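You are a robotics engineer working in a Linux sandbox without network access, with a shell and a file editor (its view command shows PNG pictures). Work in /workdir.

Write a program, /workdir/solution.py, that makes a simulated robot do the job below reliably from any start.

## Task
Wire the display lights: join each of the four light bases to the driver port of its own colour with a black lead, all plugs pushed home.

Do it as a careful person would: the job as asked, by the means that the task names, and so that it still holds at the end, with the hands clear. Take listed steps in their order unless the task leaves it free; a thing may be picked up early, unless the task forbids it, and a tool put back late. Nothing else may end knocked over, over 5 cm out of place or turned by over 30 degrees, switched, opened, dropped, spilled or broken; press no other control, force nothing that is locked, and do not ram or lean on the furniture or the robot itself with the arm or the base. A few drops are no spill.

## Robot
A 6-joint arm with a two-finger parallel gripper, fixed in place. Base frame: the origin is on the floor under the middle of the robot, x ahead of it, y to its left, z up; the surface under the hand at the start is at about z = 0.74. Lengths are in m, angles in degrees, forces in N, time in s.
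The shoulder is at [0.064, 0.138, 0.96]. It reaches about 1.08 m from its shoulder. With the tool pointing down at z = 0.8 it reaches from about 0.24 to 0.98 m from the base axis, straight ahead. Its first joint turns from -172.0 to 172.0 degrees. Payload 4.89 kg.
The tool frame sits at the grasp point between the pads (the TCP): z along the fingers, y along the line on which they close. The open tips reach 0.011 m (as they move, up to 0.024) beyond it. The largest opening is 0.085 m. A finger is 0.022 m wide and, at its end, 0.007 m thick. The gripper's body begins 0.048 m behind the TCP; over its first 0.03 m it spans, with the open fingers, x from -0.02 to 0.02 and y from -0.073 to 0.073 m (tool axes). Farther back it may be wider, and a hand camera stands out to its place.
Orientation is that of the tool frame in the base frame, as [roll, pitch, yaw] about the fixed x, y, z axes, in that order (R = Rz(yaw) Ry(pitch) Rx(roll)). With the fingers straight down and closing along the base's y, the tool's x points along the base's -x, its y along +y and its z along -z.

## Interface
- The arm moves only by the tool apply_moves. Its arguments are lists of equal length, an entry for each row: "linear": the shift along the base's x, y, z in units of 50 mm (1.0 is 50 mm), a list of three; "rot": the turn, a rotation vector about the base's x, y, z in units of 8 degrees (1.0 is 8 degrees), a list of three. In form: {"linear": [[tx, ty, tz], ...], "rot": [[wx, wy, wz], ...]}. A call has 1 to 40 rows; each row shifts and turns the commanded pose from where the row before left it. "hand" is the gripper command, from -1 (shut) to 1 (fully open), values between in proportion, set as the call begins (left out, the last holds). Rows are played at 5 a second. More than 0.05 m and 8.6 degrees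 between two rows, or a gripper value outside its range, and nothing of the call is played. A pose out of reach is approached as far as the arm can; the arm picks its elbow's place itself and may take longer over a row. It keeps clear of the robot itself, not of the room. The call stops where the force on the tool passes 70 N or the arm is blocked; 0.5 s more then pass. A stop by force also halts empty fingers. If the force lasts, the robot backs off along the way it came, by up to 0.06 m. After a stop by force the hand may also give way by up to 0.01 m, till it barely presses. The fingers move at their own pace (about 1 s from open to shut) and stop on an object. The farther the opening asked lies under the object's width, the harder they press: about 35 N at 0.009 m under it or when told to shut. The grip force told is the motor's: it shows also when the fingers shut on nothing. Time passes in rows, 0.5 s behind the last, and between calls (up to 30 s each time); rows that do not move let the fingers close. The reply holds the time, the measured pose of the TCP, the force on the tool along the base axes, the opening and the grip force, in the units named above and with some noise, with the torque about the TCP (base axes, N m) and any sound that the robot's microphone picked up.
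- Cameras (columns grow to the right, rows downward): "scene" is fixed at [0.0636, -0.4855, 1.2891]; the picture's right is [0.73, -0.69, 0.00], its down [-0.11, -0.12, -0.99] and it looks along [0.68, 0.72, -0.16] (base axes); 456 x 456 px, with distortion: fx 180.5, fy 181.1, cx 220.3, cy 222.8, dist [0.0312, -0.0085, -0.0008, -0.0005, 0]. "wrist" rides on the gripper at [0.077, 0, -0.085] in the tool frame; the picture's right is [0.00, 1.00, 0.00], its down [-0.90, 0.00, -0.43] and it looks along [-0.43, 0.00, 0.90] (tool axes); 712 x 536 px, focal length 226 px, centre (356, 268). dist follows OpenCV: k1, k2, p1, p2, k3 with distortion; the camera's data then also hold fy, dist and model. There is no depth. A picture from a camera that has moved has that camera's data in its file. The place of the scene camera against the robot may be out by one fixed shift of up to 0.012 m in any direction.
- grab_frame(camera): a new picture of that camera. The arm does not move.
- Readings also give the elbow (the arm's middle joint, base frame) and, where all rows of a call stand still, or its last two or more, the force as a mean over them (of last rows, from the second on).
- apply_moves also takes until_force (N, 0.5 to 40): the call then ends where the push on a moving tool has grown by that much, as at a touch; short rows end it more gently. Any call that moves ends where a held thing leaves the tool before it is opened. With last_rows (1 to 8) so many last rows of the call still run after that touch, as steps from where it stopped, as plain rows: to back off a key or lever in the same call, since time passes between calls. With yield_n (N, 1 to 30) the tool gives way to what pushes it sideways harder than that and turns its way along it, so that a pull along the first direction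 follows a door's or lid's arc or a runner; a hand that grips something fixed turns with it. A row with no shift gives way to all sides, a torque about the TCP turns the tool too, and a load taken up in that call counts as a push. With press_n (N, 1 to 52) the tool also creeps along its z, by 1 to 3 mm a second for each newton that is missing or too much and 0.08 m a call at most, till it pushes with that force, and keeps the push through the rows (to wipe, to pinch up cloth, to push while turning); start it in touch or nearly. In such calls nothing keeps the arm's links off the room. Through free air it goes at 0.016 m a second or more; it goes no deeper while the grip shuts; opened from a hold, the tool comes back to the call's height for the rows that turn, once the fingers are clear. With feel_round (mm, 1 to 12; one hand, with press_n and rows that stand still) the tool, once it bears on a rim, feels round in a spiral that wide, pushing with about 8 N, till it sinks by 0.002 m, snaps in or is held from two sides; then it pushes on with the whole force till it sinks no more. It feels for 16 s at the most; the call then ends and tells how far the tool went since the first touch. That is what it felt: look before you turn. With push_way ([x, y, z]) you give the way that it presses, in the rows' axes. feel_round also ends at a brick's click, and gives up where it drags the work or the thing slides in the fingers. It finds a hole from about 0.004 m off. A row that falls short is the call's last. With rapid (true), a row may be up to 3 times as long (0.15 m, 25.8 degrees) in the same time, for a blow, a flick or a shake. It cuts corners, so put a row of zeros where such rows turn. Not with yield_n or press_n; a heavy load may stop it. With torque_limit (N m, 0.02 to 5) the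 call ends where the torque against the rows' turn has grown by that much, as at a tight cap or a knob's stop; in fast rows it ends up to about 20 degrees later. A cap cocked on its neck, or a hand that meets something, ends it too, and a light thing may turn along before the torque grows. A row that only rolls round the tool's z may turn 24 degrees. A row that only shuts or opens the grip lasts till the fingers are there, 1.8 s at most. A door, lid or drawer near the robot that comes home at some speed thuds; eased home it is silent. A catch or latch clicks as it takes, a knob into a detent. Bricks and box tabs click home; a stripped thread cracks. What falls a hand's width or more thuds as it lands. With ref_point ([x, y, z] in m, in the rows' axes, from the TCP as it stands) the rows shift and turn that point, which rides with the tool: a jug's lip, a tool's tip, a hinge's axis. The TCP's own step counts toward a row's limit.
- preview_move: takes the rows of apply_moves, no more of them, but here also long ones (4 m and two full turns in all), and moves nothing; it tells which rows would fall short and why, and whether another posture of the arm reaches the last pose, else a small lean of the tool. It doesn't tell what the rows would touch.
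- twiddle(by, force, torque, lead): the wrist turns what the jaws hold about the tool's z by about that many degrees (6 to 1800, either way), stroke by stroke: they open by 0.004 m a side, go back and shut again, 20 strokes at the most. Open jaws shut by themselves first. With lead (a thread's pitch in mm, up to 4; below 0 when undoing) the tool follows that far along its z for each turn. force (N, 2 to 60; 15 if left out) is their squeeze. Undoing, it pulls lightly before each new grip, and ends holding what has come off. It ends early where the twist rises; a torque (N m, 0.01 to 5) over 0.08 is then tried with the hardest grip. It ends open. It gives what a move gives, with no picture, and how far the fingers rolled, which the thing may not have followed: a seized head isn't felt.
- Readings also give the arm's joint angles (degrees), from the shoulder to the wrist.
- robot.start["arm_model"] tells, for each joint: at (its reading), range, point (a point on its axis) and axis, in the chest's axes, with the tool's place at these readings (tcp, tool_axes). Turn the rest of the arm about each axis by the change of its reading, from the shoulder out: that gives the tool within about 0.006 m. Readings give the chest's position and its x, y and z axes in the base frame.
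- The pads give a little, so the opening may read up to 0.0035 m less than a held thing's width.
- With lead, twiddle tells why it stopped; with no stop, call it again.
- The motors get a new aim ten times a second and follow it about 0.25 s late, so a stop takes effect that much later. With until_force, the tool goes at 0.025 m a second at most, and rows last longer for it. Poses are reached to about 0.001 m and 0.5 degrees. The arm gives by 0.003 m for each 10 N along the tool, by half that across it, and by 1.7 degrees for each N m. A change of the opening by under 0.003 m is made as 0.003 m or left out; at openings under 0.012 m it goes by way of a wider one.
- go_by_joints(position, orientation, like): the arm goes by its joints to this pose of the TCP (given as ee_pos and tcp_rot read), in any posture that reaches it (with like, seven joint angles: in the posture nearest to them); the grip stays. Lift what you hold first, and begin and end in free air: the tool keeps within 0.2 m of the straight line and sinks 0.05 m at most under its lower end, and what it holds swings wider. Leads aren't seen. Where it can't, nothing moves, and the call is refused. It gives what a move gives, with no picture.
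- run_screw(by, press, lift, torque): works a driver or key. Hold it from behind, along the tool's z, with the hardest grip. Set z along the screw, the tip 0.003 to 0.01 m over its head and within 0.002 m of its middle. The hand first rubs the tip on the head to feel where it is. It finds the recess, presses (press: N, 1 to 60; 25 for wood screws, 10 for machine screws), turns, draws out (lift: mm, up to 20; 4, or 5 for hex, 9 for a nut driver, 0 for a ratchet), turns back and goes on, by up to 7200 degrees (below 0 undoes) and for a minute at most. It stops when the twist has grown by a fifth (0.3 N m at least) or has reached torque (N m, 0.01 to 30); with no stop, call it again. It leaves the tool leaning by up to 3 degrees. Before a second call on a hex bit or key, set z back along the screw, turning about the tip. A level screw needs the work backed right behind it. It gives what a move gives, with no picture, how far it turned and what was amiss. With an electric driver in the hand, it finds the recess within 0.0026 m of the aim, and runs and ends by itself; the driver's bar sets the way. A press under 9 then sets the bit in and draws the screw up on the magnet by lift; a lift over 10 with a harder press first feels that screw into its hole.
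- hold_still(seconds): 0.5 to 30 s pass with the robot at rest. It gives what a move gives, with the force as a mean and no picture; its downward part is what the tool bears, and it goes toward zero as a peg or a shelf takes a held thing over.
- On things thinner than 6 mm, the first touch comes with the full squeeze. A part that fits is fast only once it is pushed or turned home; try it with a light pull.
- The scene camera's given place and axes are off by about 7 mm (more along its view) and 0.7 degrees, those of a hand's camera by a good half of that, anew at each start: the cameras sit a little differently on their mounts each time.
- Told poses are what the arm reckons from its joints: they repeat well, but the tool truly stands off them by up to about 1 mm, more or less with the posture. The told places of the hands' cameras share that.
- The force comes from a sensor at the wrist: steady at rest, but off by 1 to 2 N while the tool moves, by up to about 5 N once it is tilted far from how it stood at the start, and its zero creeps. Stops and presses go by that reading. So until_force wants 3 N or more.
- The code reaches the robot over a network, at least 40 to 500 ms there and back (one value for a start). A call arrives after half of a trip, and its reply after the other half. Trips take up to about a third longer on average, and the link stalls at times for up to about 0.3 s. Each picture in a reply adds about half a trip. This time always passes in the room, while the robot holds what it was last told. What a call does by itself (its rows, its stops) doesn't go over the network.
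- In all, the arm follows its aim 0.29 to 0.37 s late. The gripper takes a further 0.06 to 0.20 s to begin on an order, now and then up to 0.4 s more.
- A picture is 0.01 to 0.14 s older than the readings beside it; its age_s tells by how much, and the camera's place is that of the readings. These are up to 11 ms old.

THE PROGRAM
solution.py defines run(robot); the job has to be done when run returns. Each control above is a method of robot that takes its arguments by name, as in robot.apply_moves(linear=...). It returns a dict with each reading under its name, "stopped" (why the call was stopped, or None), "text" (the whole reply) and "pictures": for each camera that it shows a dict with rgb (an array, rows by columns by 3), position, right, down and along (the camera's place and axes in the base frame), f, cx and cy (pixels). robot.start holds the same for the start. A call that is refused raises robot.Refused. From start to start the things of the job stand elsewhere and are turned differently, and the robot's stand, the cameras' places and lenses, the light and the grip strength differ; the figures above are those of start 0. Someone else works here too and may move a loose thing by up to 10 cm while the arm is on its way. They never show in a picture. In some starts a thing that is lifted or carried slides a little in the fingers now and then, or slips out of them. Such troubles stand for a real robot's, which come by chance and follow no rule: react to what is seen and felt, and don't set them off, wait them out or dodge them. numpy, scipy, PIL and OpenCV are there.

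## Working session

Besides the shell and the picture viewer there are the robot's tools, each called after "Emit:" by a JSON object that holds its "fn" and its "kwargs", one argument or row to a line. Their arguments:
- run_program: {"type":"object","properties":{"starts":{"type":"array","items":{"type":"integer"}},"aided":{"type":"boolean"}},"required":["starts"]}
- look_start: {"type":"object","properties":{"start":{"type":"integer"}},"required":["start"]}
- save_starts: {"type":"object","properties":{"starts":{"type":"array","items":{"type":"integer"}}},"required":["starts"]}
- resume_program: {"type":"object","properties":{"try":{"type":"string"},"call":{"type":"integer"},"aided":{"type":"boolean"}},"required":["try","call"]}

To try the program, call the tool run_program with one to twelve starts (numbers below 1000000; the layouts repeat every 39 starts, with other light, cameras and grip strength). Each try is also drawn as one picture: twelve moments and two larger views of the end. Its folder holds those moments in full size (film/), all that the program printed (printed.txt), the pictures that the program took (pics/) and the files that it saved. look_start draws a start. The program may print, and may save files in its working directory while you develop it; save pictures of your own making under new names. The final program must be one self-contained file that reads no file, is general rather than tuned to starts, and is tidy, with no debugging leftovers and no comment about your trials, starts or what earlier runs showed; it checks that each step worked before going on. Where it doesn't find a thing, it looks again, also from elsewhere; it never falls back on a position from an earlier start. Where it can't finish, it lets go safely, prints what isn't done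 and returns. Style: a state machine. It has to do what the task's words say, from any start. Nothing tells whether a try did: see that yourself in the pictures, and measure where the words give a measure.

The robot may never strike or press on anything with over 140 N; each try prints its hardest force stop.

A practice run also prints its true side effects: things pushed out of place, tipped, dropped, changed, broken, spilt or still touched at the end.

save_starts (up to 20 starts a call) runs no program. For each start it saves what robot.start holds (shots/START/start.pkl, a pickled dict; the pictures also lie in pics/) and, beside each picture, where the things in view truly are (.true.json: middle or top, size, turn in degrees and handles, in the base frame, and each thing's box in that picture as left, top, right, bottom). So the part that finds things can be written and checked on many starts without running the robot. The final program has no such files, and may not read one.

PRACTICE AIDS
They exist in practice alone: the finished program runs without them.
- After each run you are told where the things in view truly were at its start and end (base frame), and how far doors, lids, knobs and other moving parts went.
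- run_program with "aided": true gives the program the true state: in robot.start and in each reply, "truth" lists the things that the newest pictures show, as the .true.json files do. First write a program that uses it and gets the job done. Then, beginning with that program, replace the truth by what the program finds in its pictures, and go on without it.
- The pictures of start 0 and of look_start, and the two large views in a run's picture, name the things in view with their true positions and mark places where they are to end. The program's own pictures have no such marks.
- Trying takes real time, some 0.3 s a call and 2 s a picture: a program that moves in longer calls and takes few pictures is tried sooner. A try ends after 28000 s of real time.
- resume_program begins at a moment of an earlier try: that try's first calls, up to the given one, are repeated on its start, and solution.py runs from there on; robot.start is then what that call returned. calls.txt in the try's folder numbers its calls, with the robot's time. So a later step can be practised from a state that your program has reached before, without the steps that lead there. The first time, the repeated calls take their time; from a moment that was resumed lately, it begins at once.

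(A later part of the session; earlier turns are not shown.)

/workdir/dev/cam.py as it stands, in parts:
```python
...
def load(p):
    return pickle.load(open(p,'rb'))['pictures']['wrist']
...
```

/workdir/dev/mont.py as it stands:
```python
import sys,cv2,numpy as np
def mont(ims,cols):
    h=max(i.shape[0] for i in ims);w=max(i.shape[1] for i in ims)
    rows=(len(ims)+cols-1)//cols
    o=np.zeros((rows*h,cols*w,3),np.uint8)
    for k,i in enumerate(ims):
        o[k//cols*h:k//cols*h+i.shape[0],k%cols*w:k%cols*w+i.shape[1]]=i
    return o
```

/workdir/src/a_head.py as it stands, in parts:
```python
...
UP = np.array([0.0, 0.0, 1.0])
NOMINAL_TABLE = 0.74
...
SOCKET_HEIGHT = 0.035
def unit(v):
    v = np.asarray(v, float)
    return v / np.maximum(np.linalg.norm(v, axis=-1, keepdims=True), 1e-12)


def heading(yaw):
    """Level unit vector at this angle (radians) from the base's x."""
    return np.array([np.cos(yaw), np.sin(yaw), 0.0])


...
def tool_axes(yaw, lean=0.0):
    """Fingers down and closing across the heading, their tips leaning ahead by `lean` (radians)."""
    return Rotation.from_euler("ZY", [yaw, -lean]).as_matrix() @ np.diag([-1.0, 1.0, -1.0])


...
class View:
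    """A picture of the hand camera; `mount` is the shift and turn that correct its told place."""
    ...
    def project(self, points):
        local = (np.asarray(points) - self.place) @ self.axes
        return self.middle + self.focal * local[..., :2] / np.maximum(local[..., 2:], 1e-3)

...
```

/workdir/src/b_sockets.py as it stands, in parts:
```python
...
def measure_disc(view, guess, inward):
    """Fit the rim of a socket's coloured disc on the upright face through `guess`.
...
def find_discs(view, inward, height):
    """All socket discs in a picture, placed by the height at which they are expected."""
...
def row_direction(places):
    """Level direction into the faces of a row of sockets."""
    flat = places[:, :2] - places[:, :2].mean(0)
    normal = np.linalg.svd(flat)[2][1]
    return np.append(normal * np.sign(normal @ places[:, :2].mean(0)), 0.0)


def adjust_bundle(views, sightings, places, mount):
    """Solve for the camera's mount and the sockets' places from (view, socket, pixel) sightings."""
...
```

```bash
cd /workdir; sed -i 's/^DISC_RADIUS = .*/DISC_RADIUS = 0.014/; s/^SOCKET_HEIGHT = .*/SOCKET_HEIGHT = 0.038/' src/a_head.py
cat > src/d_arm.py <<'E'

# ---------------------------------------------------------------------------------------------
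# Arm
# ---------------------------------------------------------------------------------------------
class Arm:
    """Moves the tool to absolute poses and keeps the latest readings."""

    def __init__(self, robot):
        self.robot = robot
        self.mount = np.zeros(6)
        self.read(robot.start)
        self.aim, self.aim_axes = self.place, self.axes

    def read(self, reply):
        self.reply = reply
        self.place = np.array(reply["ee_pos"], float)
        self.axes = Rotation.from_euler("xyz", reply["tcp_rot"], degrees=True).as_matrix()
        self.force = np.array(reply.get("mean force", reply["wrist_force"]), float)
        self.opening = float(reply["gripper_width"])

    def move(self, *poses, step=0.04, rest=2, opening=None, **options):
        """Go through (place, axes) poses in straight lines; None keeps a part. False if stopped."""
        linear, rot = [], []
        place, axes = self.aim, self.aim_axes
        for next_place, next_axes in poses:
            next_place = place if next_place is None else np.asarray(next_place, float)
            next_axes = axes if next_axes is None else next_axes
            shift = next_place - place
            turn = Rotation.from_matrix(next_axes @ axes.T).as_rotvec(degrees=True)
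            rows = max(1, int(np.ceil(max(np.linalg.norm(shift) / step, np.linalg.norm(turn) / 7))))
            linear += [(shift / rows / 0.05).tolist()] * rows
            rot += [(turn / rows / 8).tolist()] * rows
            place, axes = next_place, next_axes
        linear += [[0.0] * 3] * rest
        rot += [[0.0] * 3] * rest
        if opening is not None:
            options["hand"] = float(np.clip(2 * opening / 0.085 - 1, -1, 1))
        for first in range(0, len(linear), 40):
            self.read(self.robot.apply_moves(linear=linear[first:first + 40], rot=rot[first:first + 40], **options))
            if self.reply["stopped"]:
                self.aim, self.aim_axes = self.place, self.axes
                return False
        self.aim, self.aim_axes = place, axes
        return True

    def grip(self, opening):
        self.move(rest=5, opening=opening)

    def look(self):
        return View(self.robot.grab_frame(camera="wrist")["pictures"]["wrist"], self.mount)

E
cat > dev/dbg.py <<'E'

import pickle
np.set_printoptions(precision=4,suppress=True,linewidth=200)
_LOG=open('log.txt','w')
def log(*a):
    print(*a,file=_LOG,flush=True)
_mv=Arm.move
def _move(s,*p,**k):
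    r=_mv(s,*p,**k)
    t=s.reply
    extra=[l for l in t['text'].split('\n') if l.split(':')[0] not in ('clock','ee_pos','tcp_rot','wrist_force','mean force','ft_torque','gripper_width','grip_force','joint angles','elbow',"joints allow a turn about the tool's z of",'chest position','chest axes')]
    log('  mv t',t['clock'],'goal',None if not p or p[-1][0] is None else np.array(p[-1][0]),k,'pos',s.place,t['tcp_rot'],'F',s.force,'T',t['ft_torque'],'w',s.opening,t['grip_force'],extra)
    return r
Arm.move=_move
_N=[0]
def _look(s):
    o=s.robot.grab_frame(camera='wrist')
    p=dict(o['pictures']['wrist']); v=View(p,s.mount)
    p['rgb']=cv2.imencode('.png',p['rgb'])[1]
    import sys
    pickle.dump(dict(pic=p,mount=s.mount,truth=o.get('truth'),place=s.place,axes=s.axes,opening=s.opening,who=sys._getframe(1).f_code.co_name),open('v%03d.pkl'%_N[0],'wb'))
    v.truth=o.get('truth'); v.n=_N[0]
    log('  look',_N[0],sys._getframe(1).f_code.co_name); _N[0]+=1
    return v
Arm.look=_look
E
cat > dev/cal.py <<'E'

def pose_looking(target, yaw, lean, distance):
    """Tool pose from which the camera's axis meets `target` at this distance."""
    axes = tool_axes(yaw, lean)
    camera = target - distance * axes @ np.array([-0.428, 0, 0.904])
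    return camera - axes @ np.array([0.077, 0, -0.085]), axes

def survey(arm):
    inward=heading(0); h=NOMINAL_TABLE+SOCKET_HEIGHT
    arm.move(([0.6,0.14,1.0],tool_axes(0,np.radians(35))),opening=0.085)
    v=arm.look()
    discs=find_discs(v,inward,h)
    log('discs',len(discs))
    discs.sort(key=lambda d:d['place'][1])
    for d in discs: log(d)
    places=np.array([d['place'] for d in discs])
    inward=row_direction(places); across=np.cross(UP,inward); yaw=np.arctan2(inward[1],inward[0])
    mid=places.mean(0)
    views=[v]; S=[(v,k,v.project(p)) for k,p in enumerate(places)]
    for side,turn,lean,dist in [(0,0,25,0.26),(-0.17,25,30,0.22),(-0.15,-20,0,0.2),(0,0,0,0.17),(0.15,20,0,0.2),(0.17,-25,30,0.22)]:
        arm.move(pose_looking(mid+side*across+0.02*UP,yaw+np.radians(turn),np.radians(lean),dist))
        v=arm.look(); views.append(v);n=0
        for k,p in enumerate(places):
            d=measure_disc(v,p,inward)
            if d: S.append((v,k,v.project(d['place'])));n+=1
        arm.mount,places,e=adjust_bundle(views,S,places,arm.mount)
        log('cal',n,arm.mount,e)
    log(places)
    return places,row_direction(places)
E
cat src/a_head.py src/b_sockets.py src/d_arm.py dev/dbg.py dev/cal.py > solution.py; cat >> solution.py <<'E'
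def run(robot):
    arm=Arm(robot)
    places,inward=survey(arm)
    log(inward)
    arm.move(([0.79,0.017,0.85],tool_axes(0)),opening=0.028)
    v=arm.look()
    t=min([x for x in v.truth if x['name']=='lead plug'],key=lambda x:np.linalg.norm(np.array(x['centre'])[:2]-[0.79,0.017]))
    yaw=np.radians(t['yaw']+90); c=np.array(t['centre']); log(t)
    g=c-0.004*heading(yaw)
    arm.move(([g[0],g[1],0.79],tool_axes(yaw))); arm.look()
    arm.move(([g[0],g[1],0.768],None))
    arm.move(([g[0],g[1],0.760],None),step=0.0007,until_force=4,rest=0)
    arm.move(rest=4)
    arm.move((arm.place+0.002*UP,None)); arm.look()
    arm.grip(0.0); arm.look()
    zg=arm.place[2]
    arm.move((arm.place+0.04*UP,None),step=0.015); arm.look()
    s=places[1]
    tz=zg+s[2]-0.7458
    arm.move(([s[0]-0.04,s[1],tz],tool_axes(0)),step=0.015); arm.look()
    arm.move(([s[0]-0.031,s[1],tz],None),step=0.003); arm.look()
    for k in range(12):
        ok=arm.move((arm.aim+[0.0015,0,0],None),rest=3)
        if k%3==2: arm.look()
        if abs(arm.force[0])>45: break
    arm.look()
    arm.grip(0.025); arm.look()
    arm.move((arm.place+0.05*UP,None)); arm.look()
    arm.move(([0.78,0.1,0.98],tool_axes(0,np.radians(-20)))); arm.look()
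E
```

```text
(no output)
```

Emit:
{"fn": "run_program", "kwargs": {
  "starts": [0],
  "aided": true
}}

```text
start 0: the program ran to its end; ended at 73 s after 54 calls; force stops 0; side effects: none; picture: runs/005_start0/film.png
truly, at the start (base frame, m): black lead middle [0.613, 0.347, 0.742]; lead plug middle [0.684, 0.451, 0.746], turned -64.0 degrees; lead plug middle [0.738, 0.339, 0.746], turned -64.0 degrees; black lead middle [0.67, 0.285, 0.746]; lead plug middle [0.799, 0.284, 0.746], turned -123.0 degrees; lead plug middle [0.731, 0.181, 0.746], turned -123.0 degrees; black lead middle [0.674, 0.162, 0.742]; lead plug middle [0.774, 0.238, 0.746], turned -82.0 degrees; lead plug middle [0.79, 0.115, 0.746], turned -82.0 degrees; black lead middle [0.683, -0.047, 0.742]; lead plug middle [0.791, 0.017, 0.746], turned -89.0 degrees; lead plug middle [0.793, -0.107, 0.746], turned -89.0 degrees
truly, at the end (base frame, m): black lead middle [0.613, 0.347, 0.742]; lead plug middle [0.684, 0.451, 0.746], turned -64.0 degrees; lead plug middle [0.738, 0.339, 0.746], turned -64.0 degrees; black lead middle [0.67, 0.285, 0.746]; lead plug middle [0.799, 0.284, 0.746], turned -123.0 degrees; lead plug middle [0.731, 0.181, 0.746], turned -123.0 degrees; black lead middle [0.674, 0.162, 0.742]; lead plug middle [0.774, 0.238, 0.746], turned -82.0 degrees; lead plug middle [0.79, 0.115, 0.746], turned -82.0 degrees; black lead middle [0.724, 0.008, 0.752]; lead plug middle [0.855, 0.08, 0.78], turned -90.0 degrees; lead plug middle [0.794, -0.107, 0.746], turned -108.0 degrees
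```

```bash
cd /workdir; cat $(ls -d runs/* | tail -1)/log.txt
```

```text
  mv t 2.4 goal [0.6  0.14 1.  ] {'opening': 0.085} pos [0.5998 0.1405 1.0005] [-179.8, 34.9, -179.9] F [-0.46  0.65  1.04] T [-0.08, -0.04, -0.06] w 0.0852 0.0 []
  look 0 survey
discs 8
{'place': array([ 0.8561, -0.0354,  0.778 ]), 'radius': np.float64(0.013475468047901609), 'colour': array([0.4826, 0.3598, 0.7945], dtype=float32), 'hole': np.float32(0.6371589)}
{'place': array([0.8567, 0.0819, 0.778 ]), 'radius': np.float64(0.013023299151967458), 'colour': array([1.1231, 0.4758, 0.135 ], dtype=float32), 'hole': np.float32(0.64112747)}
{'place': array([0.8565, 0.1865, 0.778 ]), 'radius': np.float64(0.013314518892307484), 'colour': array([0.4751, 0.3614, 0.7874], dtype=float32), 'hole': np.float32(0.6733115)}
{'place': array([0.8569, 0.2278, 0.778 ]), 'radius': np.float64(0.01296295911790666), 'colour': array([0.1696, 0.6195, 0.2105], dtype=float32), 'hole': np.float32(0.66632676)}
{'place': array([0.8569, 0.2691, 0.778 ]), 'radius': np.float64(0.012970904441033094), 'colour': array([1.1218, 0.4926, 0.16  ], dtype=float32), 'hole': np.float32(0.6152563)}
{'place': array([0.8569, 0.3103, 0.778 ]), 'radius': np.float64(0.01291514127979414), 'colour': array([1.1263, 0.8562, 0.181 ], dtype=float32), 'hole': np.float32(0.53934467)}
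{'place': array([0.8574, 0.4152, 0.778 ]), 'radius': np.float64(0.013058053995225215), 'colour': array([0.1684, 0.6165, 0.2103], dtype=float32), 'hole': np.float32(0.6762893)}
{'place': array([0.8574, 0.533 , 0.778 ]), 'radius': np.float64(0.013126646645032743), 'colour': array([1.1086, 0.8437, 0.1815], dtype=float32), 'hole': np.float32(0.58520156)}
  mv t 5.3 goal [0.7624 0.2488 0.9195] {} pos [0.7621 0.2485 0.9197] [179.8, 25.0, 179.6] F [ 0.28  0.6  -0.01] T [-0.03, -0.07, -0.01] w 0.0852 0.0 []
  look 1 survey
cal 8 [-0.0007 -0.0017 -0.0011 -0.0072  0.0005  0.0039] 0.022097283061004204
  mv t 8.2 goal [0.7913 0.0484 0.888 ] {} pos [0.7912 0.048  0.8885] [-180.0, 30.1, -154.9] F [0.23 0.13 0.49] T [-0.02, 0.09, 0.02] w 0.0852 0.0 []
  look 2 survey
cal 8 [ 0.0007  0.0018  0.0019 -0.0064 -0.     -0.0005] 0.0329036398902888
  mv t 11.4 goal [0.8484 0.1015 0.8938] {} pos [0.8475 0.1013 0.8943] [-179.9, 0.1, 160.0] F [-0.01 -0.21 -0.07] T [0.04, -0.02, -0.01] w 0.0852 0.0 []
  look 3 survey
cal 6 [ 0.0008  0.0031  0.0004 -0.0073 -0.001  -0.0002] 0.05097056794591878
  mv t 13.9 goal [0.8611 0.2485 0.8667] {} pos [0.8607 0.2489 0.8669] [180.0, 0.1, 180.0] F [0.53 0.32 0.12] T [0.06, 0.07, 0.01] w 0.0852 0.0 []
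  look 4 survey
cal 6 [ 0.0003  0.0034 -0.0001 -0.0076 -0.0004 -0.0004] 0.06744537396294502
  mv t 16.3 goal [0.8491 0.3956 0.8938] {} pos [0.8486 0.3955 0.8941] [-179.9, 0.1, -160.3] F [ 0.05  0.15 -0.08] T [-0.02, -0.01, 0.0] w 0.0852 0.0 []
  look 5 survey
cal 6 [-0.      0.0035 -0.0001 -0.0082 -0.0001 -0.0005] 0.09644807955881526
  mv t 19.6 goal [0.7922 0.449  0.888 ] {} pos [0.7921 0.4492 0.8888] [-179.9, 29.9, 155.3] F [0.39 0.45 0.18] T [-0.06, 0.05, -0.05] w 0.0852 0.0 []
  look 6 survey
cal 8 [-0.0002  0.0039 -0.0002 -0.0075 -0.0005 -0.0001] 0.10590361252457617
[[ 0.8683 -0.0398  0.7791]
 [ 0.8685  0.08    0.7792]
 [ 0.8684  0.187   0.7791]
 [ 0.8684  0.229   0.7792]
 [ 0.8685  0.2712  0.7792]
 [ 0.8685  0.3132  0.7792]
 [ 0.8685  0.4201  0.7793]
 [ 0.8685  0.5401  0.7792]]
[ 1.     -0.0002  0.    ]
  mv t 23.5 goal [0.79  0.017 0.85 ] {'opening': 0.028} pos [0.7897 0.0164 0.8498] [-179.9, 0.1, -179.8] F [ 0.09 -0.55 -0.44] T [0.01, 0.02, 0.01] w 0.0281 0.0 []
  look 7 run
{'name': 'lead plug', 'centre': [0.791, 0.017, 0.746], 'size': [0.012, 0.012, 0.048], 'yaw': -89.0, 'tilt': 90, 'foot_top_z': [0.74, 0.752]}
  mv t 25.4 goal [0.787  0.0169 0.79  ] {} pos [0.787  0.0169 0.7899] [-179.9, 0.0, -178.9] F [ 0.46 -0.09  0.04] T [0.02, 0.07, 0.02] w 0.0281 0.0 []
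  look 8 run
  mv t 27.2 goal [0.787  0.0169 0.768 ] {} pos [0.7871 0.0168 0.7682] [-179.9, 0.0, -178.9] F [0.57 0.17 0.2 ] T [-0.01, 0.07, 0.01] w 0.0281 0.0 []
  mv t 30.4 goal [0.787  0.0169 0.76  ] {'step': 0.0007, 'until_force': 4, 'rest': 0} pos [0.7869 0.0168 0.7624] [-179.9, 0.0, -178.9] F [ 1.2 -0.4  1.3] T [0.05, 0.14, 0.02] w 0.0281 0.1 ["stopped in row 12: the force on the tool changed by as much as was asked; the commanded pose now lies on the row's line, as far along as the tool got"]
  mv t 32.0 goal None {'rest': 4} pos [0.7869 0.0168 0.7624] [-179.9, 0.0, -178.9] F [ 0.64 -0.25  0.8 ] T [0.03, 0.08, 0.02] w 0.0281 0.0 []
  mv t 33.5 goal [0.7869 0.0168 0.7644] {} pos [0.7869 0.0168 0.7643] [-179.9, 0.0, -178.9] F [ 0.34 -0.15  0.13] T [0.04, 0.09, 0.01] w 0.0281 0.0 []
  look 9 run
  mv t 36.3 goal None {'rest': 5, 'opening': 0.0} pos [0.7869 0.0168 0.7643] [-179.9, 0.0, -178.9] F [ 0.37 -0.16  0.16] T [-0.02, 0.03, 0.01] w 0.0115 34.7 []
  look 10 run
  mv t 38.5 goal [0.7869 0.0168 0.8043] {'step': 0.015} pos [0.787  0.0169 0.804 ] [-179.9, 0.0, -178.9] F [ 0.15 -0.21 -0.4 ] T [0.03, 0.03, 0.0] w 0.0115 34.9 []
  look 11 run
  mv t 41.2 goal [0.8285 0.08   0.7977] {'step': 0.015} pos [0.8278 0.08   0.7976] [179.7, 0.3, -179.9] F [ 0.04  0.17 -0.25] T [0.0, -0.03, 0.0] w 0.0115 35.4 []
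  look 12 run
  mv t 43.6 goal [0.8375 0.08   0.7977] {'step': 0.003} pos [0.8373 0.0795 0.797 ] [179.7, 0.3, -179.9] F [ 0.1   0.19 -0.31] T [-0.05, -0.02, 0.01] w 0.0115 35.5 []
  look 13 run
  mv t 45.6 goal [0.839  0.08   0.7977] {'rest': 3} pos [0.8388 0.0795 0.7969] [179.7, 0.3, -179.9] F [-0.26 -0.03 -0.24] T [-0.03, -0.05, 0.01] w 0.0115 34.7 []
  mv t 47.2 goal [0.8405 0.08   0.7977] {'rest': 3} pos [0.8402 0.0795 0.7969] [179.7, 0.3, -179.9] F [-0.29  0.19 -0.07] T [-0.07, -0.02, 0.0] w 0.0115 34.9 []
  mv t 48.9 goal [0.842  0.08   0.7977] {'rest': 3} pos [0.8417 0.0795 0.798 ] [179.7, 0.3, -179.9] F [-0.23  0.08 -0.72] T [-0.03, -0.1, -0.01] w 0.0115 34.5 []
  look 14 run
  mv t 50.9 goal [0.8435 0.08   0.7977] {'rest': 3} pos [0.8427 0.0797 0.7978] [179.7, 0.2, -179.9] F [-1.09 -0.18 -0.85] T [0.02, 0.01, -0.01] w 0.0115 34.9 []
  mv t 52.5 goal [0.845  0.08   0.7977] {'rest': 3} pos [0.8443 0.0797 0.798 ] [179.8, -0.1, -179.9] F [-4.26  0.   -0.36] T [0.01, 0.08, -0.01] w 0.0115 34.5 []
  mv t 54.2 goal [0.8465 0.08   0.7977] {'rest': 3} pos [0.8444 0.0797 0.798 ] [179.8, -0.2, -179.9] F [-5.72 -0.31 -0.19] T [0.01, 0.13, -0.01] w 0.0115 34.6 []
  look 15 run
  mv t 56.1 goal [0.848  0.08   0.7977] {'rest': 3} pos [0.8458 0.0801 0.7983] [179.7, -0.1, -179.9] F [-8.44  0.27  2.58] T [-0.04, 0.05, 0.01] w 0.0115 34.9 []
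  mv t 57.8 goal [0.8495 0.08   0.7977] {'rest': 3} pos [0.8464 0.08   0.7983] [179.7, -0.3, -179.9] F [-11.48   0.29   3.09] T [0.1, 0.05, 0.02] w 0.0115 35.1 []
  mv t 59.4 goal [0.851  0.08   0.7977] {'rest': 3} pos [0.8469 0.0801 0.7983] [179.8, -0.4, 180.0] F [-13.91  -0.98   3.86] T [0.02, 0.15, -0.01] w 0.0115 35.1 []
  look 16 run
  mv t 61.4 goal [0.8525 0.08   0.7977] {'rest': 3} pos [0.8477 0.0801 0.7983] [179.7, -0.6, -179.9] F [-17.56  -0.26   4.55] T [0.13, 0.14, 0.02] w 0.0115 35.4 []
  mv t 63.0 goal [0.854  0.08   0.7977] {'rest': 3} pos [0.8499 0.0801 0.7987] [179.7, -0.5, -179.9] F [-16.24  -0.09   4.76] T [0.04, 0.24, 0.0] w 0.0115 34.7 []
  mv t 64.7 goal [0.8555 0.08   0.7977] {'rest': 3} pos [0.8513 0.08   0.7985] [179.8, -0.5, -180.0] F [-16.03  -0.94   4.51] T [0.0, 0.16, -0.02] w 0.0115 35.1 ['heard: snap']
  look 17 run
  look 18 run
  mv t 68.4 goal None {'rest': 5, 'opening': 0.025} pos [0.8513 0.08   0.7985] [179.8, -0.5, -180.0] F [-0.12 -0.09 -0.15] T [-0.02, 0.01, -0.01] w 0.0252 0.0 []
  look 19 run
  mv t 70.4 goal [0.8513 0.08   0.8485] {} pos [0.8513 0.0801 0.8484] [-179.9, -0.2, -180.0] F [-0.16  0.04  0.17] T [-0.06, -0.03, -0.01] w 0.0252 0.1 []
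  look 20 run
  mv t 72.8 goal [0.78 0.1  0.98] {} pos [0.7799 0.0998 0.9803] [179.9, -20.1, -179.9] F [-0.61 -0.12  0.08] T [0.05, 0.05, -0.03] w 0.0252 0.1 []
  look 21 run
```

```bash
cd /workdir; cat > dev/lib.py <<'E'
import sys,glob,os,pickle,json
sys.path.insert(0,'/workdir/dev')
from mont import *
import numpy as np
np.set_printoptions(precision=4,suppress=True,linewidth=200)
def rundir(r):
    return sorted(glob.glob('/workdir/runs/%03d_*'%r))[0] if isinstance(r,int) else r
def rec(r,n):
    d=pickle.load(open(rundir(r)+'/v%03d.pkl'%n,'rb'))
    d['pic']['rgb']=cv2.imdecode(d['pic']['rgb'],1)
    return d
def bgr(r,n): return rec(r,n)['pic']['rgb'][...,::-1].copy()
def label(im,t):
    im=np.ascontiguousarray(im); cv2.putText(im,str(t),(4,18),0,0.6,(0,0,255),2); return im
E
python3 -c "
exec(open('dev/lib.py').read())
z=lambda n: label(cv2.resize(cv2.convertScaleAbs(bgr(5,n)[260:440,296:416],alpha=1.5),None,fx=2.9,fy=2.9,interpolation=cv2.INTER_CUBIC),n)
a=mont([z(n) for n in (10,13,14,18)],4)
b=mont([bgr(5,12),bgr(5,21)],2)[:,:1392]
cv2.imwrite('dev/v.png',np.vstack([a,b]))
"
```

```text
(no output)
```

View /workdir/dev/v.png

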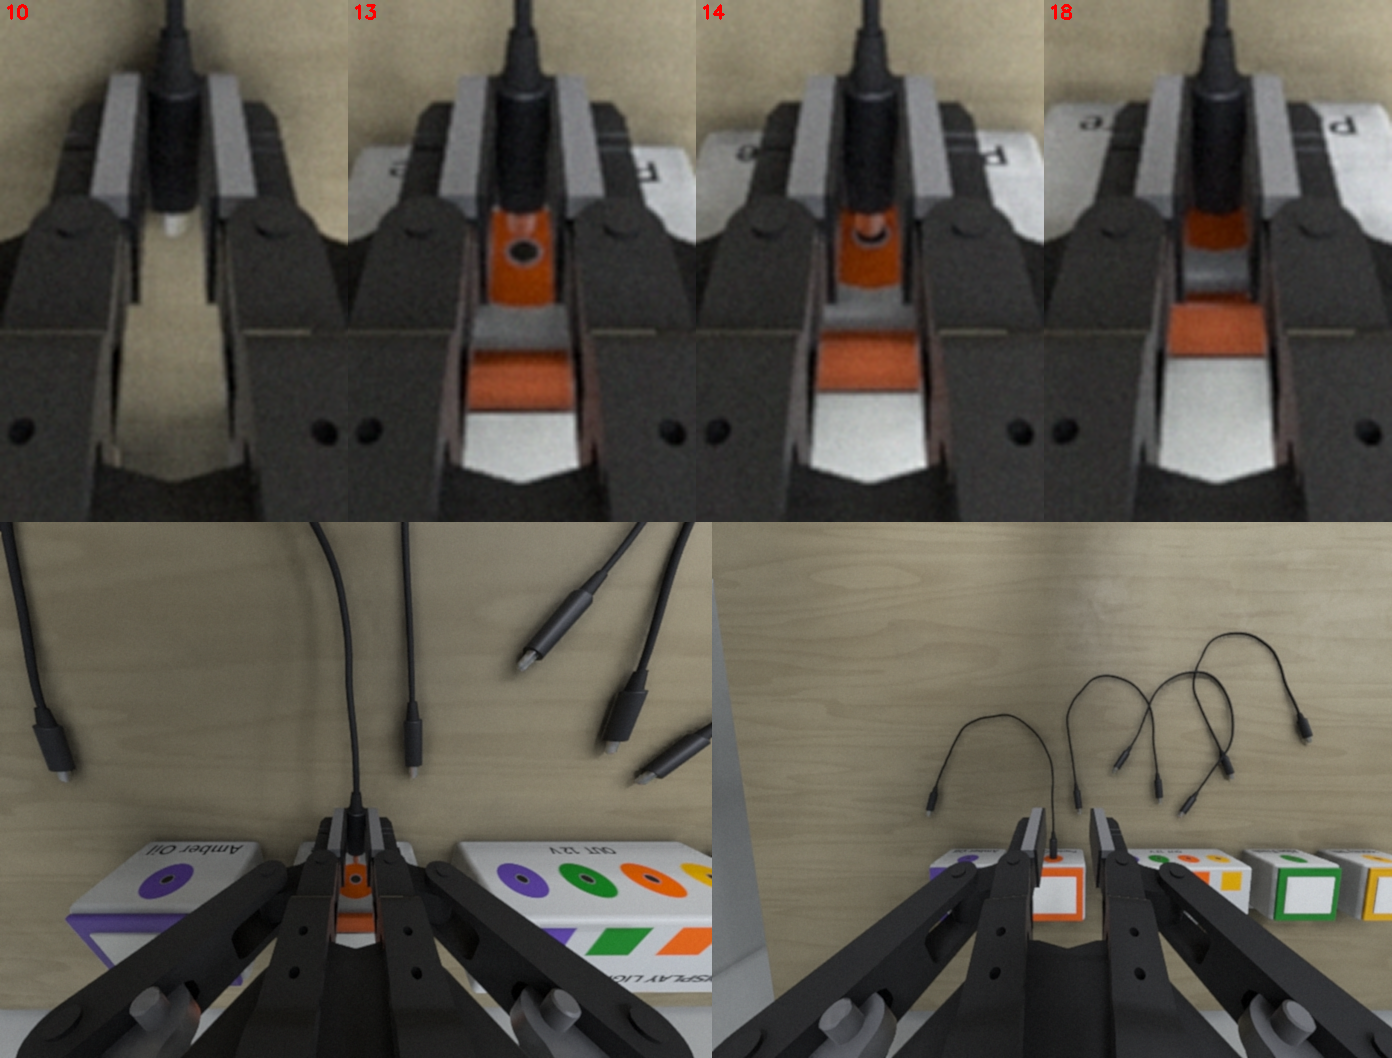

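```bash
cd /workdir; sed -i 's/^SOCKET_HEIGHT = .*/SOCKET_HEIGHT = 0.040/' src/a_head.py; sed -n 26,36p runs/005_start0/calls.txt
cat src/a_head.py src/b_sockets.py src/d_arm.py dev/dbg.py dev/cal.py > solution.py; cat >> solution.py <<'E'
def run(robot):
    arm=Arm(robot); arm.mount=np.array([-0.0002,0.0039,-0.0002,-0.0075,-0.0005,-0.0001])
    arm.move((None,tool_axes(0)))
    base=np.array([0.837,0.080,0.7985])
    for off in [(3,0),(2.2,0),(1.5,0),(-1.5,0),(0,3),(0,2.2),(0,1.5),(0,-1.5),(0,-2.2)]:
        p=base+np.array([0,*off])/1000
        arm.move((p,None))
        log('OFF',off)
        arm.move((p+[0.012,0,0],None),step=0.001,until_force=8,rest=0)
        arm.move((arm.place-[0.002,0,0],None),([0.836,arm.place[1],arm.place[2]],None),step=0.002,rest=0)
    arm.move((base,None)); arm.look()
    arm.move((base+[0.024,0,0],None),step=0.001,until_force=35,rest=0)
    arm.move(rest=3)
    arm.move((arm.place,None))
    arm.grip(0.025)
    arm.move((arm.place+0.05*UP,None))
    arm.move(([0.79,-0.107,0.85],tool_axes(0)),opening=0.02)
    v=arm.look()
    t=min([x for x in v.truth if x['name']=='lead plug'],key=lambda x:np.linalg.norm(np.array(x['centre'])[:2]-[0.79,-0.107]))
    yaw=np.radians(t['yaw']+90); c=np.array(t['centre']); log(t)
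    g=c-0.005*heading(yaw)
    arm.move(([g[0],g[1],0.79],tool_axes(yaw)),([g[0],g[1],0.7638],None))
    arm.grip(0.0); arm.look()
    arm.move((arm.place+0.06*UP,None),([0.825,0.2712,0.824],tool_axes(0)),([0.825,0.2712,0.798],None),([0.836,0.2712,0.798],None),step=0.015); arm.look()
    arm.move((arm.aim+[0.028,0,0],None),step=0.001,until_force=35,rest=0)
    arm.move(rest=3); arm.look()
    arm.move((arm.place,None))
    arm.grip(0.025)
    arm.move((arm.place+0.05*UP,None))
    arm.move(([0.78,0.18,0.9],tool_axes(0,np.radians(-20))),opening=0.085); arm.look()
    arm.move(([0.70,0.18,0.88],tool_axes(np.radians(60),np.radians(20)))); arm.look()
    arm.move(([0.72,0.18,0.92],tool_axes(0,np.radians(25)))); arm.look()
E
```

```text
26 38.5 s apply_moves
27 38.7 s grab_frame
28 41.2 s apply_moves
29 41.4 s grab_frame
30 43.6 s apply_moves
31 43.8 s grab_frame
32 45.6 s apply_moves
33 47.2 s apply_moves
34 48.9 s apply_moves
35 49.1 s grab_frame
36 50.9 s apply_moves
```

Emit:
{"fn": "resume_program", "kwargs": {
  "try": "runs/005_start0",
  "call": 30,
  "aided": true
}}

```text
start 0: the program ran to its end; ended at 159 s after 54 calls; force stops 0; side effects: none; picture: runs/006_start0/film.png
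truly, at the start (base frame, m): black lead middle [0.613, 0.347, 0.742]; lead plug middle [0.684, 0.451, 0.746], turned -64.0 degrees; lead plug middle [0.738, 0.339, 0.746], turned -64.0 degrees; black lead middle [0.67, 0.285, 0.746]; lead plug middle [0.799, 0.284, 0.746], turned -123.0 degrees; lead plug middle [0.731, 0.181, 0.746], turned -123.0 degrees; black lead middle [0.674, 0.162, 0.742]; lead plug middle [0.774, 0.238, 0.746], turned -82.0 degrees; lead plug middle [0.79, 0.115, 0.746], turned -82.0 degrees; black lead middle [0.683, -0.047, 0.742]; lead plug middle [0.791, 0.017, 0.746], turned -89.0 degrees; lead plug middle [0.793, -0.107, 0.746], turned -89.0 degrees
truly, at the end (base frame, m): black lead middle [0.613, 0.347, 0.742]; lead plug middle [0.684, 0.451, 0.746], turned -64.0 degrees; lead plug middle [0.738, 0.339, 0.746], turned -64.0 degrees; black lead middle [0.67, 0.285, 0.746]; lead plug middle [0.799, 0.284, 0.746], turned -123.0 degrees; lead plug middle [0.731, 0.181, 0.746], turned -123.0 degrees; black lead middle [0.674, 0.162, 0.742]; lead plug middle [0.774, 0.238, 0.746], turned -82.0 degrees; lead plug middle [0.79, 0.115, 0.746], turned -82.0 degrees; black lead middle [0.762, 0.171, 0.772]; lead plug middle [0.856, 0.08, 0.78], turned -90.0 degrees; lead plug middle [0.856, 0.271, 0.78], turned -90.0 degrees
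```

```bash
cd /workdir; cat $(ls -d runs/* | tail -1)/log.txt | grep -v "'step': 0.002" | sed "s/the force on the tool changed by.*got//" | cut -c1-260
```

```text
  mv t 45.1 goal None {} pos [0.8374 0.0796 0.7971] [-179.9, -0.1, -179.9] F [-0.01 -0.27 -0.17] T [0.01, -0.03, 0.0] w 0.0115 35.2 []
  mv t 46.5 goal [0.837  0.083  0.7985] {} pos [0.8366 0.083  0.7989] [-179.9, -0.1, -179.9] F [ 0.12 -0.31 -0.16] T [0.04, 0.02, 0.01] w 0.0115 35.0 []
OFF (3, 0)
  mv t 49.3 goal [0.849  0.083  0.7985] {'step': 0.001, 'until_force': 8, 'rest': 0} pos [0.8425 0.0837 0.799 ] [-179.9, -0.4, -179.9] F [-0.8 -0.1 -1.3] T [0.0, 0.02, 0.01] w 0.0115 34.9 ["stopped in row 10: "]
  mv t 52.6 goal [0.837  0.0822 0.7985] {} pos [0.837  0.0812 0.7984] [-179.9, -0.4, -179.9] F [ 0.18  0.24 -0.1 ] T [-0.04, 0.03, 0.02] w 0.0115 34.6 []
OFF (2.2, 0)
  mv t 55.8 goal [0.849  0.0822 0.7985] {'step': 0.001, 'until_force': 8, 'rest': 0} pos [0.8443 0.081  0.7982] [-179.8, -0.4, 180.0] F [ 1.4 -1.5 -0.8] T [0.01, 0.02, -0.03] w 0.0115 34.8 ["stopped in row 13: "]
  mv t 59.3 goal [0.837  0.0815 0.7985] {} pos [0.837  0.0825 0.7987] [-179.8, -0.5, -179.9] F [ 0.48  0.04 -0.46] T [0.04, 0.1, 0.0] w 0.0115 35.2 []
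OFF (1.5, 0)
  mv t 62.6 goal [0.849  0.0815 0.7985] {'step': 0.001, 'until_force': 8, 'rest': 0} pos [0.8439 0.0815 0.7984] [-179.7, -0.7, 179.9] F [-0.2  0.2  0.3] T [-0.06, 0.0, -0.02] w 0.0115 35.1 ["stopped in row 13: "]
  mv t 65.9 goal [0.837  0.0785 0.7985] {} pos [0.8368 0.079  0.7986] [180.0, -0.4, 179.9] F [ 0.41  0.27 -0.42] T [-0.03, 0.09, 0.0] w 0.0115 34.9 []
OFF (-1.5, 0)
  mv t 69.5 goal [0.849  0.0785 0.7985] {'step': 0.001, 'until_force': 8, 'rest': 0} pos [0.8457 0.0802 0.7984] [-180.0, -0.3, 179.9] F [ 1.3  1.1 -0.7] T [0.0, 0.03, 0.03] w 0.0115 34.8 ["stopped in row 13: "]
  mv t 73.0 goal [0.837  0.08   0.8015] {} pos [0.837 0.079 0.802] [-180.0, -0.3, 179.9] F [ 0.22  0.02 -0.28] T [0.04, 0.02, 0.01] w 0.0115 34.5 []
OFF (0, 3)
  mv t 75.9 goal [0.849  0.08   0.8015] {'step': 0.001, 'until_force': 8, 'rest': 0} pos [0.8424 0.0791 0.8023] [-180.0, -0.4, 179.9] F [-0.8  0.4 -0.8] T [-0.06, 0.04, 0.01] w 0.0115 35.0 ["stopped in row 11: "]
  mv t 79.2 goal [0.837  0.08   0.8007] {} pos [0.837  0.0798 0.8003] [-180.0, -0.4, 179.9] F [ 0.   -0.13 -0.56] T [0.05, 0.0, 0.02] w 0.0115 34.4 []
OFF (0, 2.2)
  mv t 82.7 goal [0.849  0.08   0.8007] {'step': 0.001, 'until_force': 8, 'rest': 0} pos [0.8458 0.0804 0.7988] [-180.0, -0.8, 179.9] F [ 5.1  0.4 -2.8] T [-0.02, 0.04, 0.03] w 0.0115 34.7 ["stopped in row 13: "]
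  mv t 86.1 goal [0.837 0.08  0.8  ] {} pos [0.8357 0.0796 0.8013] [-179.7, -0.4, 179.9] F [ 0.72  0.   -0.54] T [-0.04, 0.07, 0.0] w 0.0115 34.8 []
OFF (0, 1.5)
  mv t 89.7 goal [0.849 0.08  0.8  ] {'step': 0.001, 'until_force': 8, 'rest': 0} pos [0.8439 0.08   0.8   ] [-179.7, -1.0, 179.9] F [ 0.3 -0.4 -2.8] T [0.09, -0.02, 0.01] w 0.0115 35.3 ["stopped in row 13: "]
  mv t 93.0 goal [0.837 0.08  0.797] {} pos [0.8363 0.0793 0.7985] [-179.7, -0.3, 179.9] F [ 0.08 -0.06 -0.32] T [0.07, -0.02, 0.0] w 0.0115 35.0 []
OFF (0, -1.5)
  mv t 96.6 goal [0.849 0.08  0.797] {'step': 0.001, 'until_force': 8, 'rest': 0} pos [0.846  0.0804 0.7985] [-179.7, -0.6, 179.9] F [ 2.7  0.3 -0.4] T [0.09, -0.05, 0.05] w 0.0115 35.4 ["stopped in row 13: "]
  mv t 100.2 goal [0.837  0.08   0.7963] {} pos [0.8361 0.0789 0.7967] [-179.8, -0.3, -180.0] F [ 0.63 -0.08 -0.52] T [0.0, 0.06, -0.01] w 0.0115 34.9 []
OFF (0, -2.2)
  mv t 103.5 goal [0.849  0.08   0.7963] {'step': 0.001, 'until_force': 8, 'rest': 0} pos [0.8433 0.0796 0.7968] [-179.8, -0.4, 180.0] F [-0.7 -0.1 -1.1] T [0.03, 0.07, 0.0] w 0.0115 34.3 ["stopped in row 13: "]
  mv t 106.8 goal [0.837  0.08   0.7985] {} pos [0.837  0.0803 0.7981] [-179.8, -0.3, -180.0] F [-0.19 -0.06 -0.21] T [-0.03, -0.05, -0.01] w 0.0115 34.8 []
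  look 0 run
  mv t 113.0 goal [0.861  0.08   0.7985] {'step': 0.001, 'until_force': 35, 'rest': 0} pos [0.8534 0.0801 0.798 ] [-179.8, -2.0, -180.0] F [-28.5  -0.8   5.2] T [0.02, 0.5, 0.0] w 0.0115 34.7 ['heard: snap']
  mv t 114.4 goal None {'rest': 3} pos [0.8534 0.0801 0.798 ] [-179.8, -2.0, -180.0] F [-28.3   -0.7    5.45] T [0.05, 0.52, 0.0] w 0.0115 34.8 []
  mv t 115.9 goal [0.8534 0.0801 0.798 ] {} pos [0.8529 0.0801 0.7976] [-179.8, -0.8, 180.0] F [-6.02 -0.12  0.67] T [0.0, 0.1, -0.01] w 0.0115 34.9 []
  mv t 118.5 goal None {'rest': 5, 'opening': 0.025} pos [0.8529 0.0801 0.7976] [-179.8, -0.8, 180.0] F [-0.12  0.19  0.07] T [0.0, 0.01, 0.0] w 0.0248 0.1 []
  mv t 120.2 goal [0.8529 0.0801 0.8476] {} pos [0.8535 0.0799 0.8473] [-179.8, -0.1, 180.0] F [ 0.23 -0.52  0.03] T [0.09, 0.09, -0.01] w 0.0252 0.0 []
  mv t 122.4 goal [ 0.79  -0.107  0.85 ] {'opening': 0.02} pos [ 0.7907 -0.1073  0.8495] [179.9, 0.0, -180.0] F [-0.11 -0.6   0.33] T [0.09, -0.01, -0.01] w 0.0199 0.1 []
  look 1 run
{'name': 'lead plug', 'centre': [0.794, -0.107, 0.746], 'size': [0.012, 0.012, 0.048], 'yaw': -110.0, 'tilt': 90, 'foot_top_z': [0.74, 0.752]}
  mv t 124.8 goal [ 0.7893 -0.1053  0.7638] {} pos [ 0.7903 -0.1054  0.7637] [-180.0, -0.1, 159.9] F [ 0.21 -0.36  0.11] T [0.02, 0.05, 0.02] w 0.0199 0.0 []
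  mv t 127.0 goal None {'rest': 5, 'opening': 0.0} pos [ 0.7903 -0.1055  0.7638] [-180.0, -0.1, 159.9] F [ 0.05 -0.33  0.45] T [0.11, -0.01, 0.02] w 0.0112 35.1 []
  look 2 run
  mv t 135.4 goal [0.836  0.2712 0.798 ] {'step': 0.015} pos [0.836  0.2712 0.7974] [179.9, 0.3, 179.9] F [-0.16 -0.18 -0.23] T [0.03, -0.13, 0.02] w 0.0112 34.4 []
  look 3 run
  mv t 142.4 goal [0.864  0.2712 0.798 ] {'step': 0.001, 'until_force': 35, 'rest': 0} pos [0.8555 0.2712 0.7968] [-179.8, -1.5, 180.0] F [-29.6  -4.2   5.8] T [-0.13, 0.53, 0.0] w 0.0112 34.7 ['heard: snap']
  mv t 143.8 goal None {'rest': 3} pos [0.8555 0.2712 0.7968] [-179.8, -1.5, 180.0] F [-29.52  -4.11   5.83] T [-0.15, 0.56, 0.01] w 0.0112 35.2 []
  look 4 run
  mv t 145.6 goal [0.8555 0.2712 0.7968] {} pos [0.855  0.2711 0.7964] [-180.0, -0.2, 179.9] F [-7.03 -1.08  2.66] T [-0.08, 0.14, -0.01] w 0.0112 34.2 []
  mv t 148.2 goal None {'rest': 5, 'opening': 0.025} pos [0.855  0.2711 0.7964] [-180.0, -0.2, 179.9] F [-0.22  0.25  0.14] T [-0.02, -0.06, -0.01] w 0.0252 0.1 []
  mv t 149.9 goal [0.855  0.2711 0.8464] {} pos [0.8558 0.2713 0.8458] [179.9, -0.1, 179.9] F [ 0.05 -0.4   0.  ] T [0.14, 0.06, 0.01] w 0.0252 0.1 []
  mv t 151.9 goal [0.78 0.18 0.9 ] {'opening': 0.085} pos [0.7814 0.18   0.8997] [-180.0, -20.0, 179.9] F [-0.5  -0.48 -0.13] T [0.08, 0.09, -0.02] w 0.0852 0.0 []
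  look 5 run
  mv t 155.7 goal [0.7  0.18 0.88] {} pos [0.7011 0.1805 0.8797] [-179.9, 19.8, -120.3] F [-0.29 -0.6   0.6 ] T [0.09, -0.07, 0.02] w 0.0852 0.0 []
  look 6 run
  mv t 159.1 goal [0.72 0.18 0.92] {} pos [0.7204 0.1806 0.9194] [-180.0, 25.1, 179.9] F [-0.57  0.12 -0.11] T [-0.02, -0.15, -0.04] w 0.0852 0.0 []
  look 7 run
```

```bash
cd /workdir; python3 -c "
exec(open('dev/lib.py').read())
cv2.imwrite('dev/v.png',mont([bgr(6,5)[:420],bgr(6,6)[:420]],2))
"
```

```text
(no output)
```

View /workdir/dev/v.png

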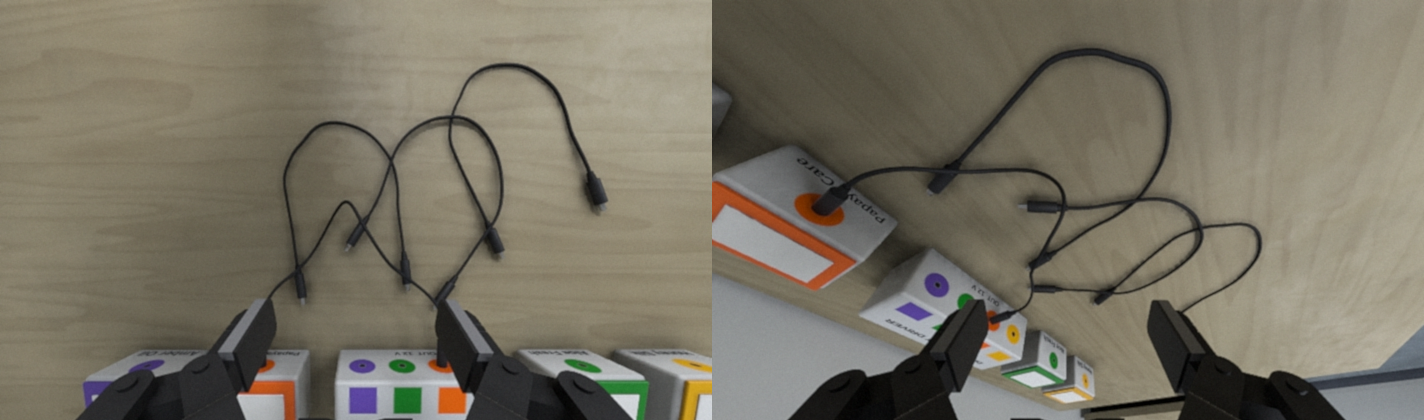

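```bash
cd /workdir; cat > dev/kin.py <<'E'
exec(open('/workdir/dev/lib.py').read())
exec(open('/workdir/src/a_head.py').read()+open('/workdir/src/b_sockets.py').read())
class Kin:
    def __init__(s,st):
        m=st['arm_model']; s.m=m; s.o=np.array(st['chest position'])
        s.idx=[0,1,3,4,5,6]
    def fk(s,q):
        m=s.m; p=np.array(m['tcp']); R=np.array(m['tool_axes']).T
        for j,a in reversed(list(zip(s.idx,q))):
            r=Rotation.from_rotvec(unit(m['axis'][j])*np.radians(a-m['at'][j])).as_matrix(); c=np.array(m['point'][j])
            p=c+r@(p-c); R=r@R
        return p+s.o,R
    def ik(s,p,R):
        f=lambda q:(lambda a:np.r_[a[0]-p,0.2*(a[1]-R).ravel()])(s.fk(q))
        q0=np.array([np.degrees(np.arctan2(p[1],p[0]))-8,45,70,130,90,0])
        lo=[s.m['range'][j][0] for j in s.idx];hi=[s.m['range'][j][1] for j in s.idx]
        r=least_squares(f,q0,bounds=(lo,hi))
        return r.x,np.linalg.norm(r.fun)
if __name__=='__main__':
  for s in range(39):
    st=pickle.load(open(f'/workdir/shots/{s}/start.pkl','rb'))
    v=View(st['pictures']['wrist'],np.zeros(6))
    D=find_discs(v,heading(0),0.78)
    if not D: print(s,'none');continue
    Y=[d for d in D if d['colour'][1]>0.75 and d['colour'][0]>0.9]
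    P=np.array([d['place'] for d in D])
    if not Y: print(s,len(D),'noY',P[:,0].mean(),P[:,1]);continue
    y=max(d['place'][1] for d in Y); x=P[:,0].mean()
    K=Kin(st);out=[]
    for lean in (0,10,15,20,25):
        R=tool_axes(0,np.radians(lean))
        q,e=K.ik(np.array([x-0.008,y,0.78])-0.02*R[:,2],R); out.append(round(q[2]) if e<1e-3 else -round(e*1000))
    print(s,len(D),len(Y),round(x,3),round(y,3),out,st['arm_model']['point'][0],st['chest position'][2])
E
python3 dev/kin.py
```

```text
0 6 1 0.857 0.534 [-23, 15, 28, 37, 43] [0.06, 0.0, 0.0] 0.96
1 5 2 0.828 0.557 [-15, 24, 33, 40, 46] [0.06, 0.0, 0.0] 0.9601
2 8 2 0.824 0.577 [-22, 16, 28, 36, 42] [0.06, 0.0, 0.0] 0.9599
3 7 2 0.884 0.568 [-54, -27, -13, 2, 21] [0.06, 0.0, 0.0] 0.9599
4 7 2 0.925 0.444 [-32, -1, 24, 34, 41] [0.06, 0.0, 0.0] 0.9599
5 6 1 0.769 0.534 [37, 51, 56, 61, 64] [0.06, 0.0, 0.0] 0.96
6 6 1 0.808 0.432 [46, 59, 64, 69, 72] [0.06, 0.0, 0.0] 0.9601
7 5 1 0.816 0.485 [32, 48, 54, 59, 63] [0.06, 0.0, 0.0] 0.9598
8 6 1 0.765 0.264 [77, 87, 91, 95, 98] [0.06, 0.0, 0.0] 0.96
9 6 2 0.866 0.594 [-54, -27, -15, -2, 19] [0.06, 0.0, 0.0] 0.9601
10 5 1 0.828 0.263 [63, 74, 78, 83, 86] [0.06, 0.0, 0.0] 0.96
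11 4 1 0.873 0.489 [-14, 26, 35, 42, 48] [0.06, 0.0, 0.0] 0.96
12 none
13 7 2 0.816 0.586 [-21, 16, 28, 36, 42] [0.06, 0.0, 0.0] 0.9598
14 6 1 0.772 0.313 [71, 81, 85, 89, 92] [0.06, 0.0, 0.0] 0.9599
15 5 2 0.78 0.431 [55, 66, 70, 74, 78] [0.06, 0.0, 0.0] 0.96
16 6 2 0.822 0.491 [27, 45, 51, 56, 60] [0.06, 0.0, 0.0] 0.9599
17 6 1 0.833 0.261 [62, 73, 78, 82, 85] [0.06, 0.0, 0.0] 0.96
18 6 2 0.824 0.486 [28, 45, 51, 57, 61] [0.06, 0.0, 0.0] 0.9599
19 3 2 0.819 0.489 [30, 46, 52, 57, 62] [0.06, 0.0, 0.0] 0.96
20 5 2 0.869 0.438 [18, 41, 48, 53, 58] [0.06, 0.0, 0.0] 0.9599
21 none
22 7 2 0.766 0.534 [38, 51, 57, 61, 65] [0.06, 0.0, 0.0] 0.9602
23 3 2 0.773 0.539 [34, 48, 54, 59, 63] [0.06, 0.0, 0.0] 0.96
24 8 2 0.765 0.443 [57, 67, 72, 76, 79] [0.06, 0.0, 0.0] 0.9599
25 5 1 0.816 0.493 [30, 46, 52, 57, 62] [0.06, 0.0, 0.0] 0.96
26 5 1 0.82 0.395 [49, 61, 66, 71, 75] [0.06, 0.0, 0.0] 0.9601
27 6 1 0.772 0.214 [79, 89, 93, 97, 100] [0.06, 0.0, 0.0] 0.96
28 6 2 0.818 0.482 [32, 48, 54, 59, 63] [0.06, 0.0, 0.0] 0.9599
29 4 2 0.826 0.496 [23, 43, 49, 54, 59] [0.06, 0.0, 0.0] 0.9599
30 6 2 0.867 0.489 [-11, 29, 37, 44, 50] [0.06, 0.0, 0.0] 0.9598
31 6 1 0.773 0.312 [71, 81, 85, 89, 92] [0.06, 0.0, 0.0] 0.9602
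32 6 2 0.822 0.443 [40, 54, 59, 64, 68] [0.06, 0.0, 0.0] 0.96
33 3 noY 0.8832960431640665 [ 0.0324 -0.0902  0.1411]
34 7 2 0.814 0.088 [76, 86, 90, 94, 98] [0.06, 0.0, 0.0] 0.96
35 6 2 0.813 0.488 [32, 48, 54, 59, 63] [0.06, 0.0, 0.0] 0.96
36 3 1 0.804 0.477 [39, 53, 58, 63, 67] [0.06, 0.0, 0.0] 0.9599
37 6 1 0.875 0.262 [49, 63, 68, 73, 77] [0.06, 0.0, 0.0] 0.9599
38 6 1 0.827 0.543 [-8, 30, 38, 44, 49] [0.06, 0.0, 0.0] 0.9601
```

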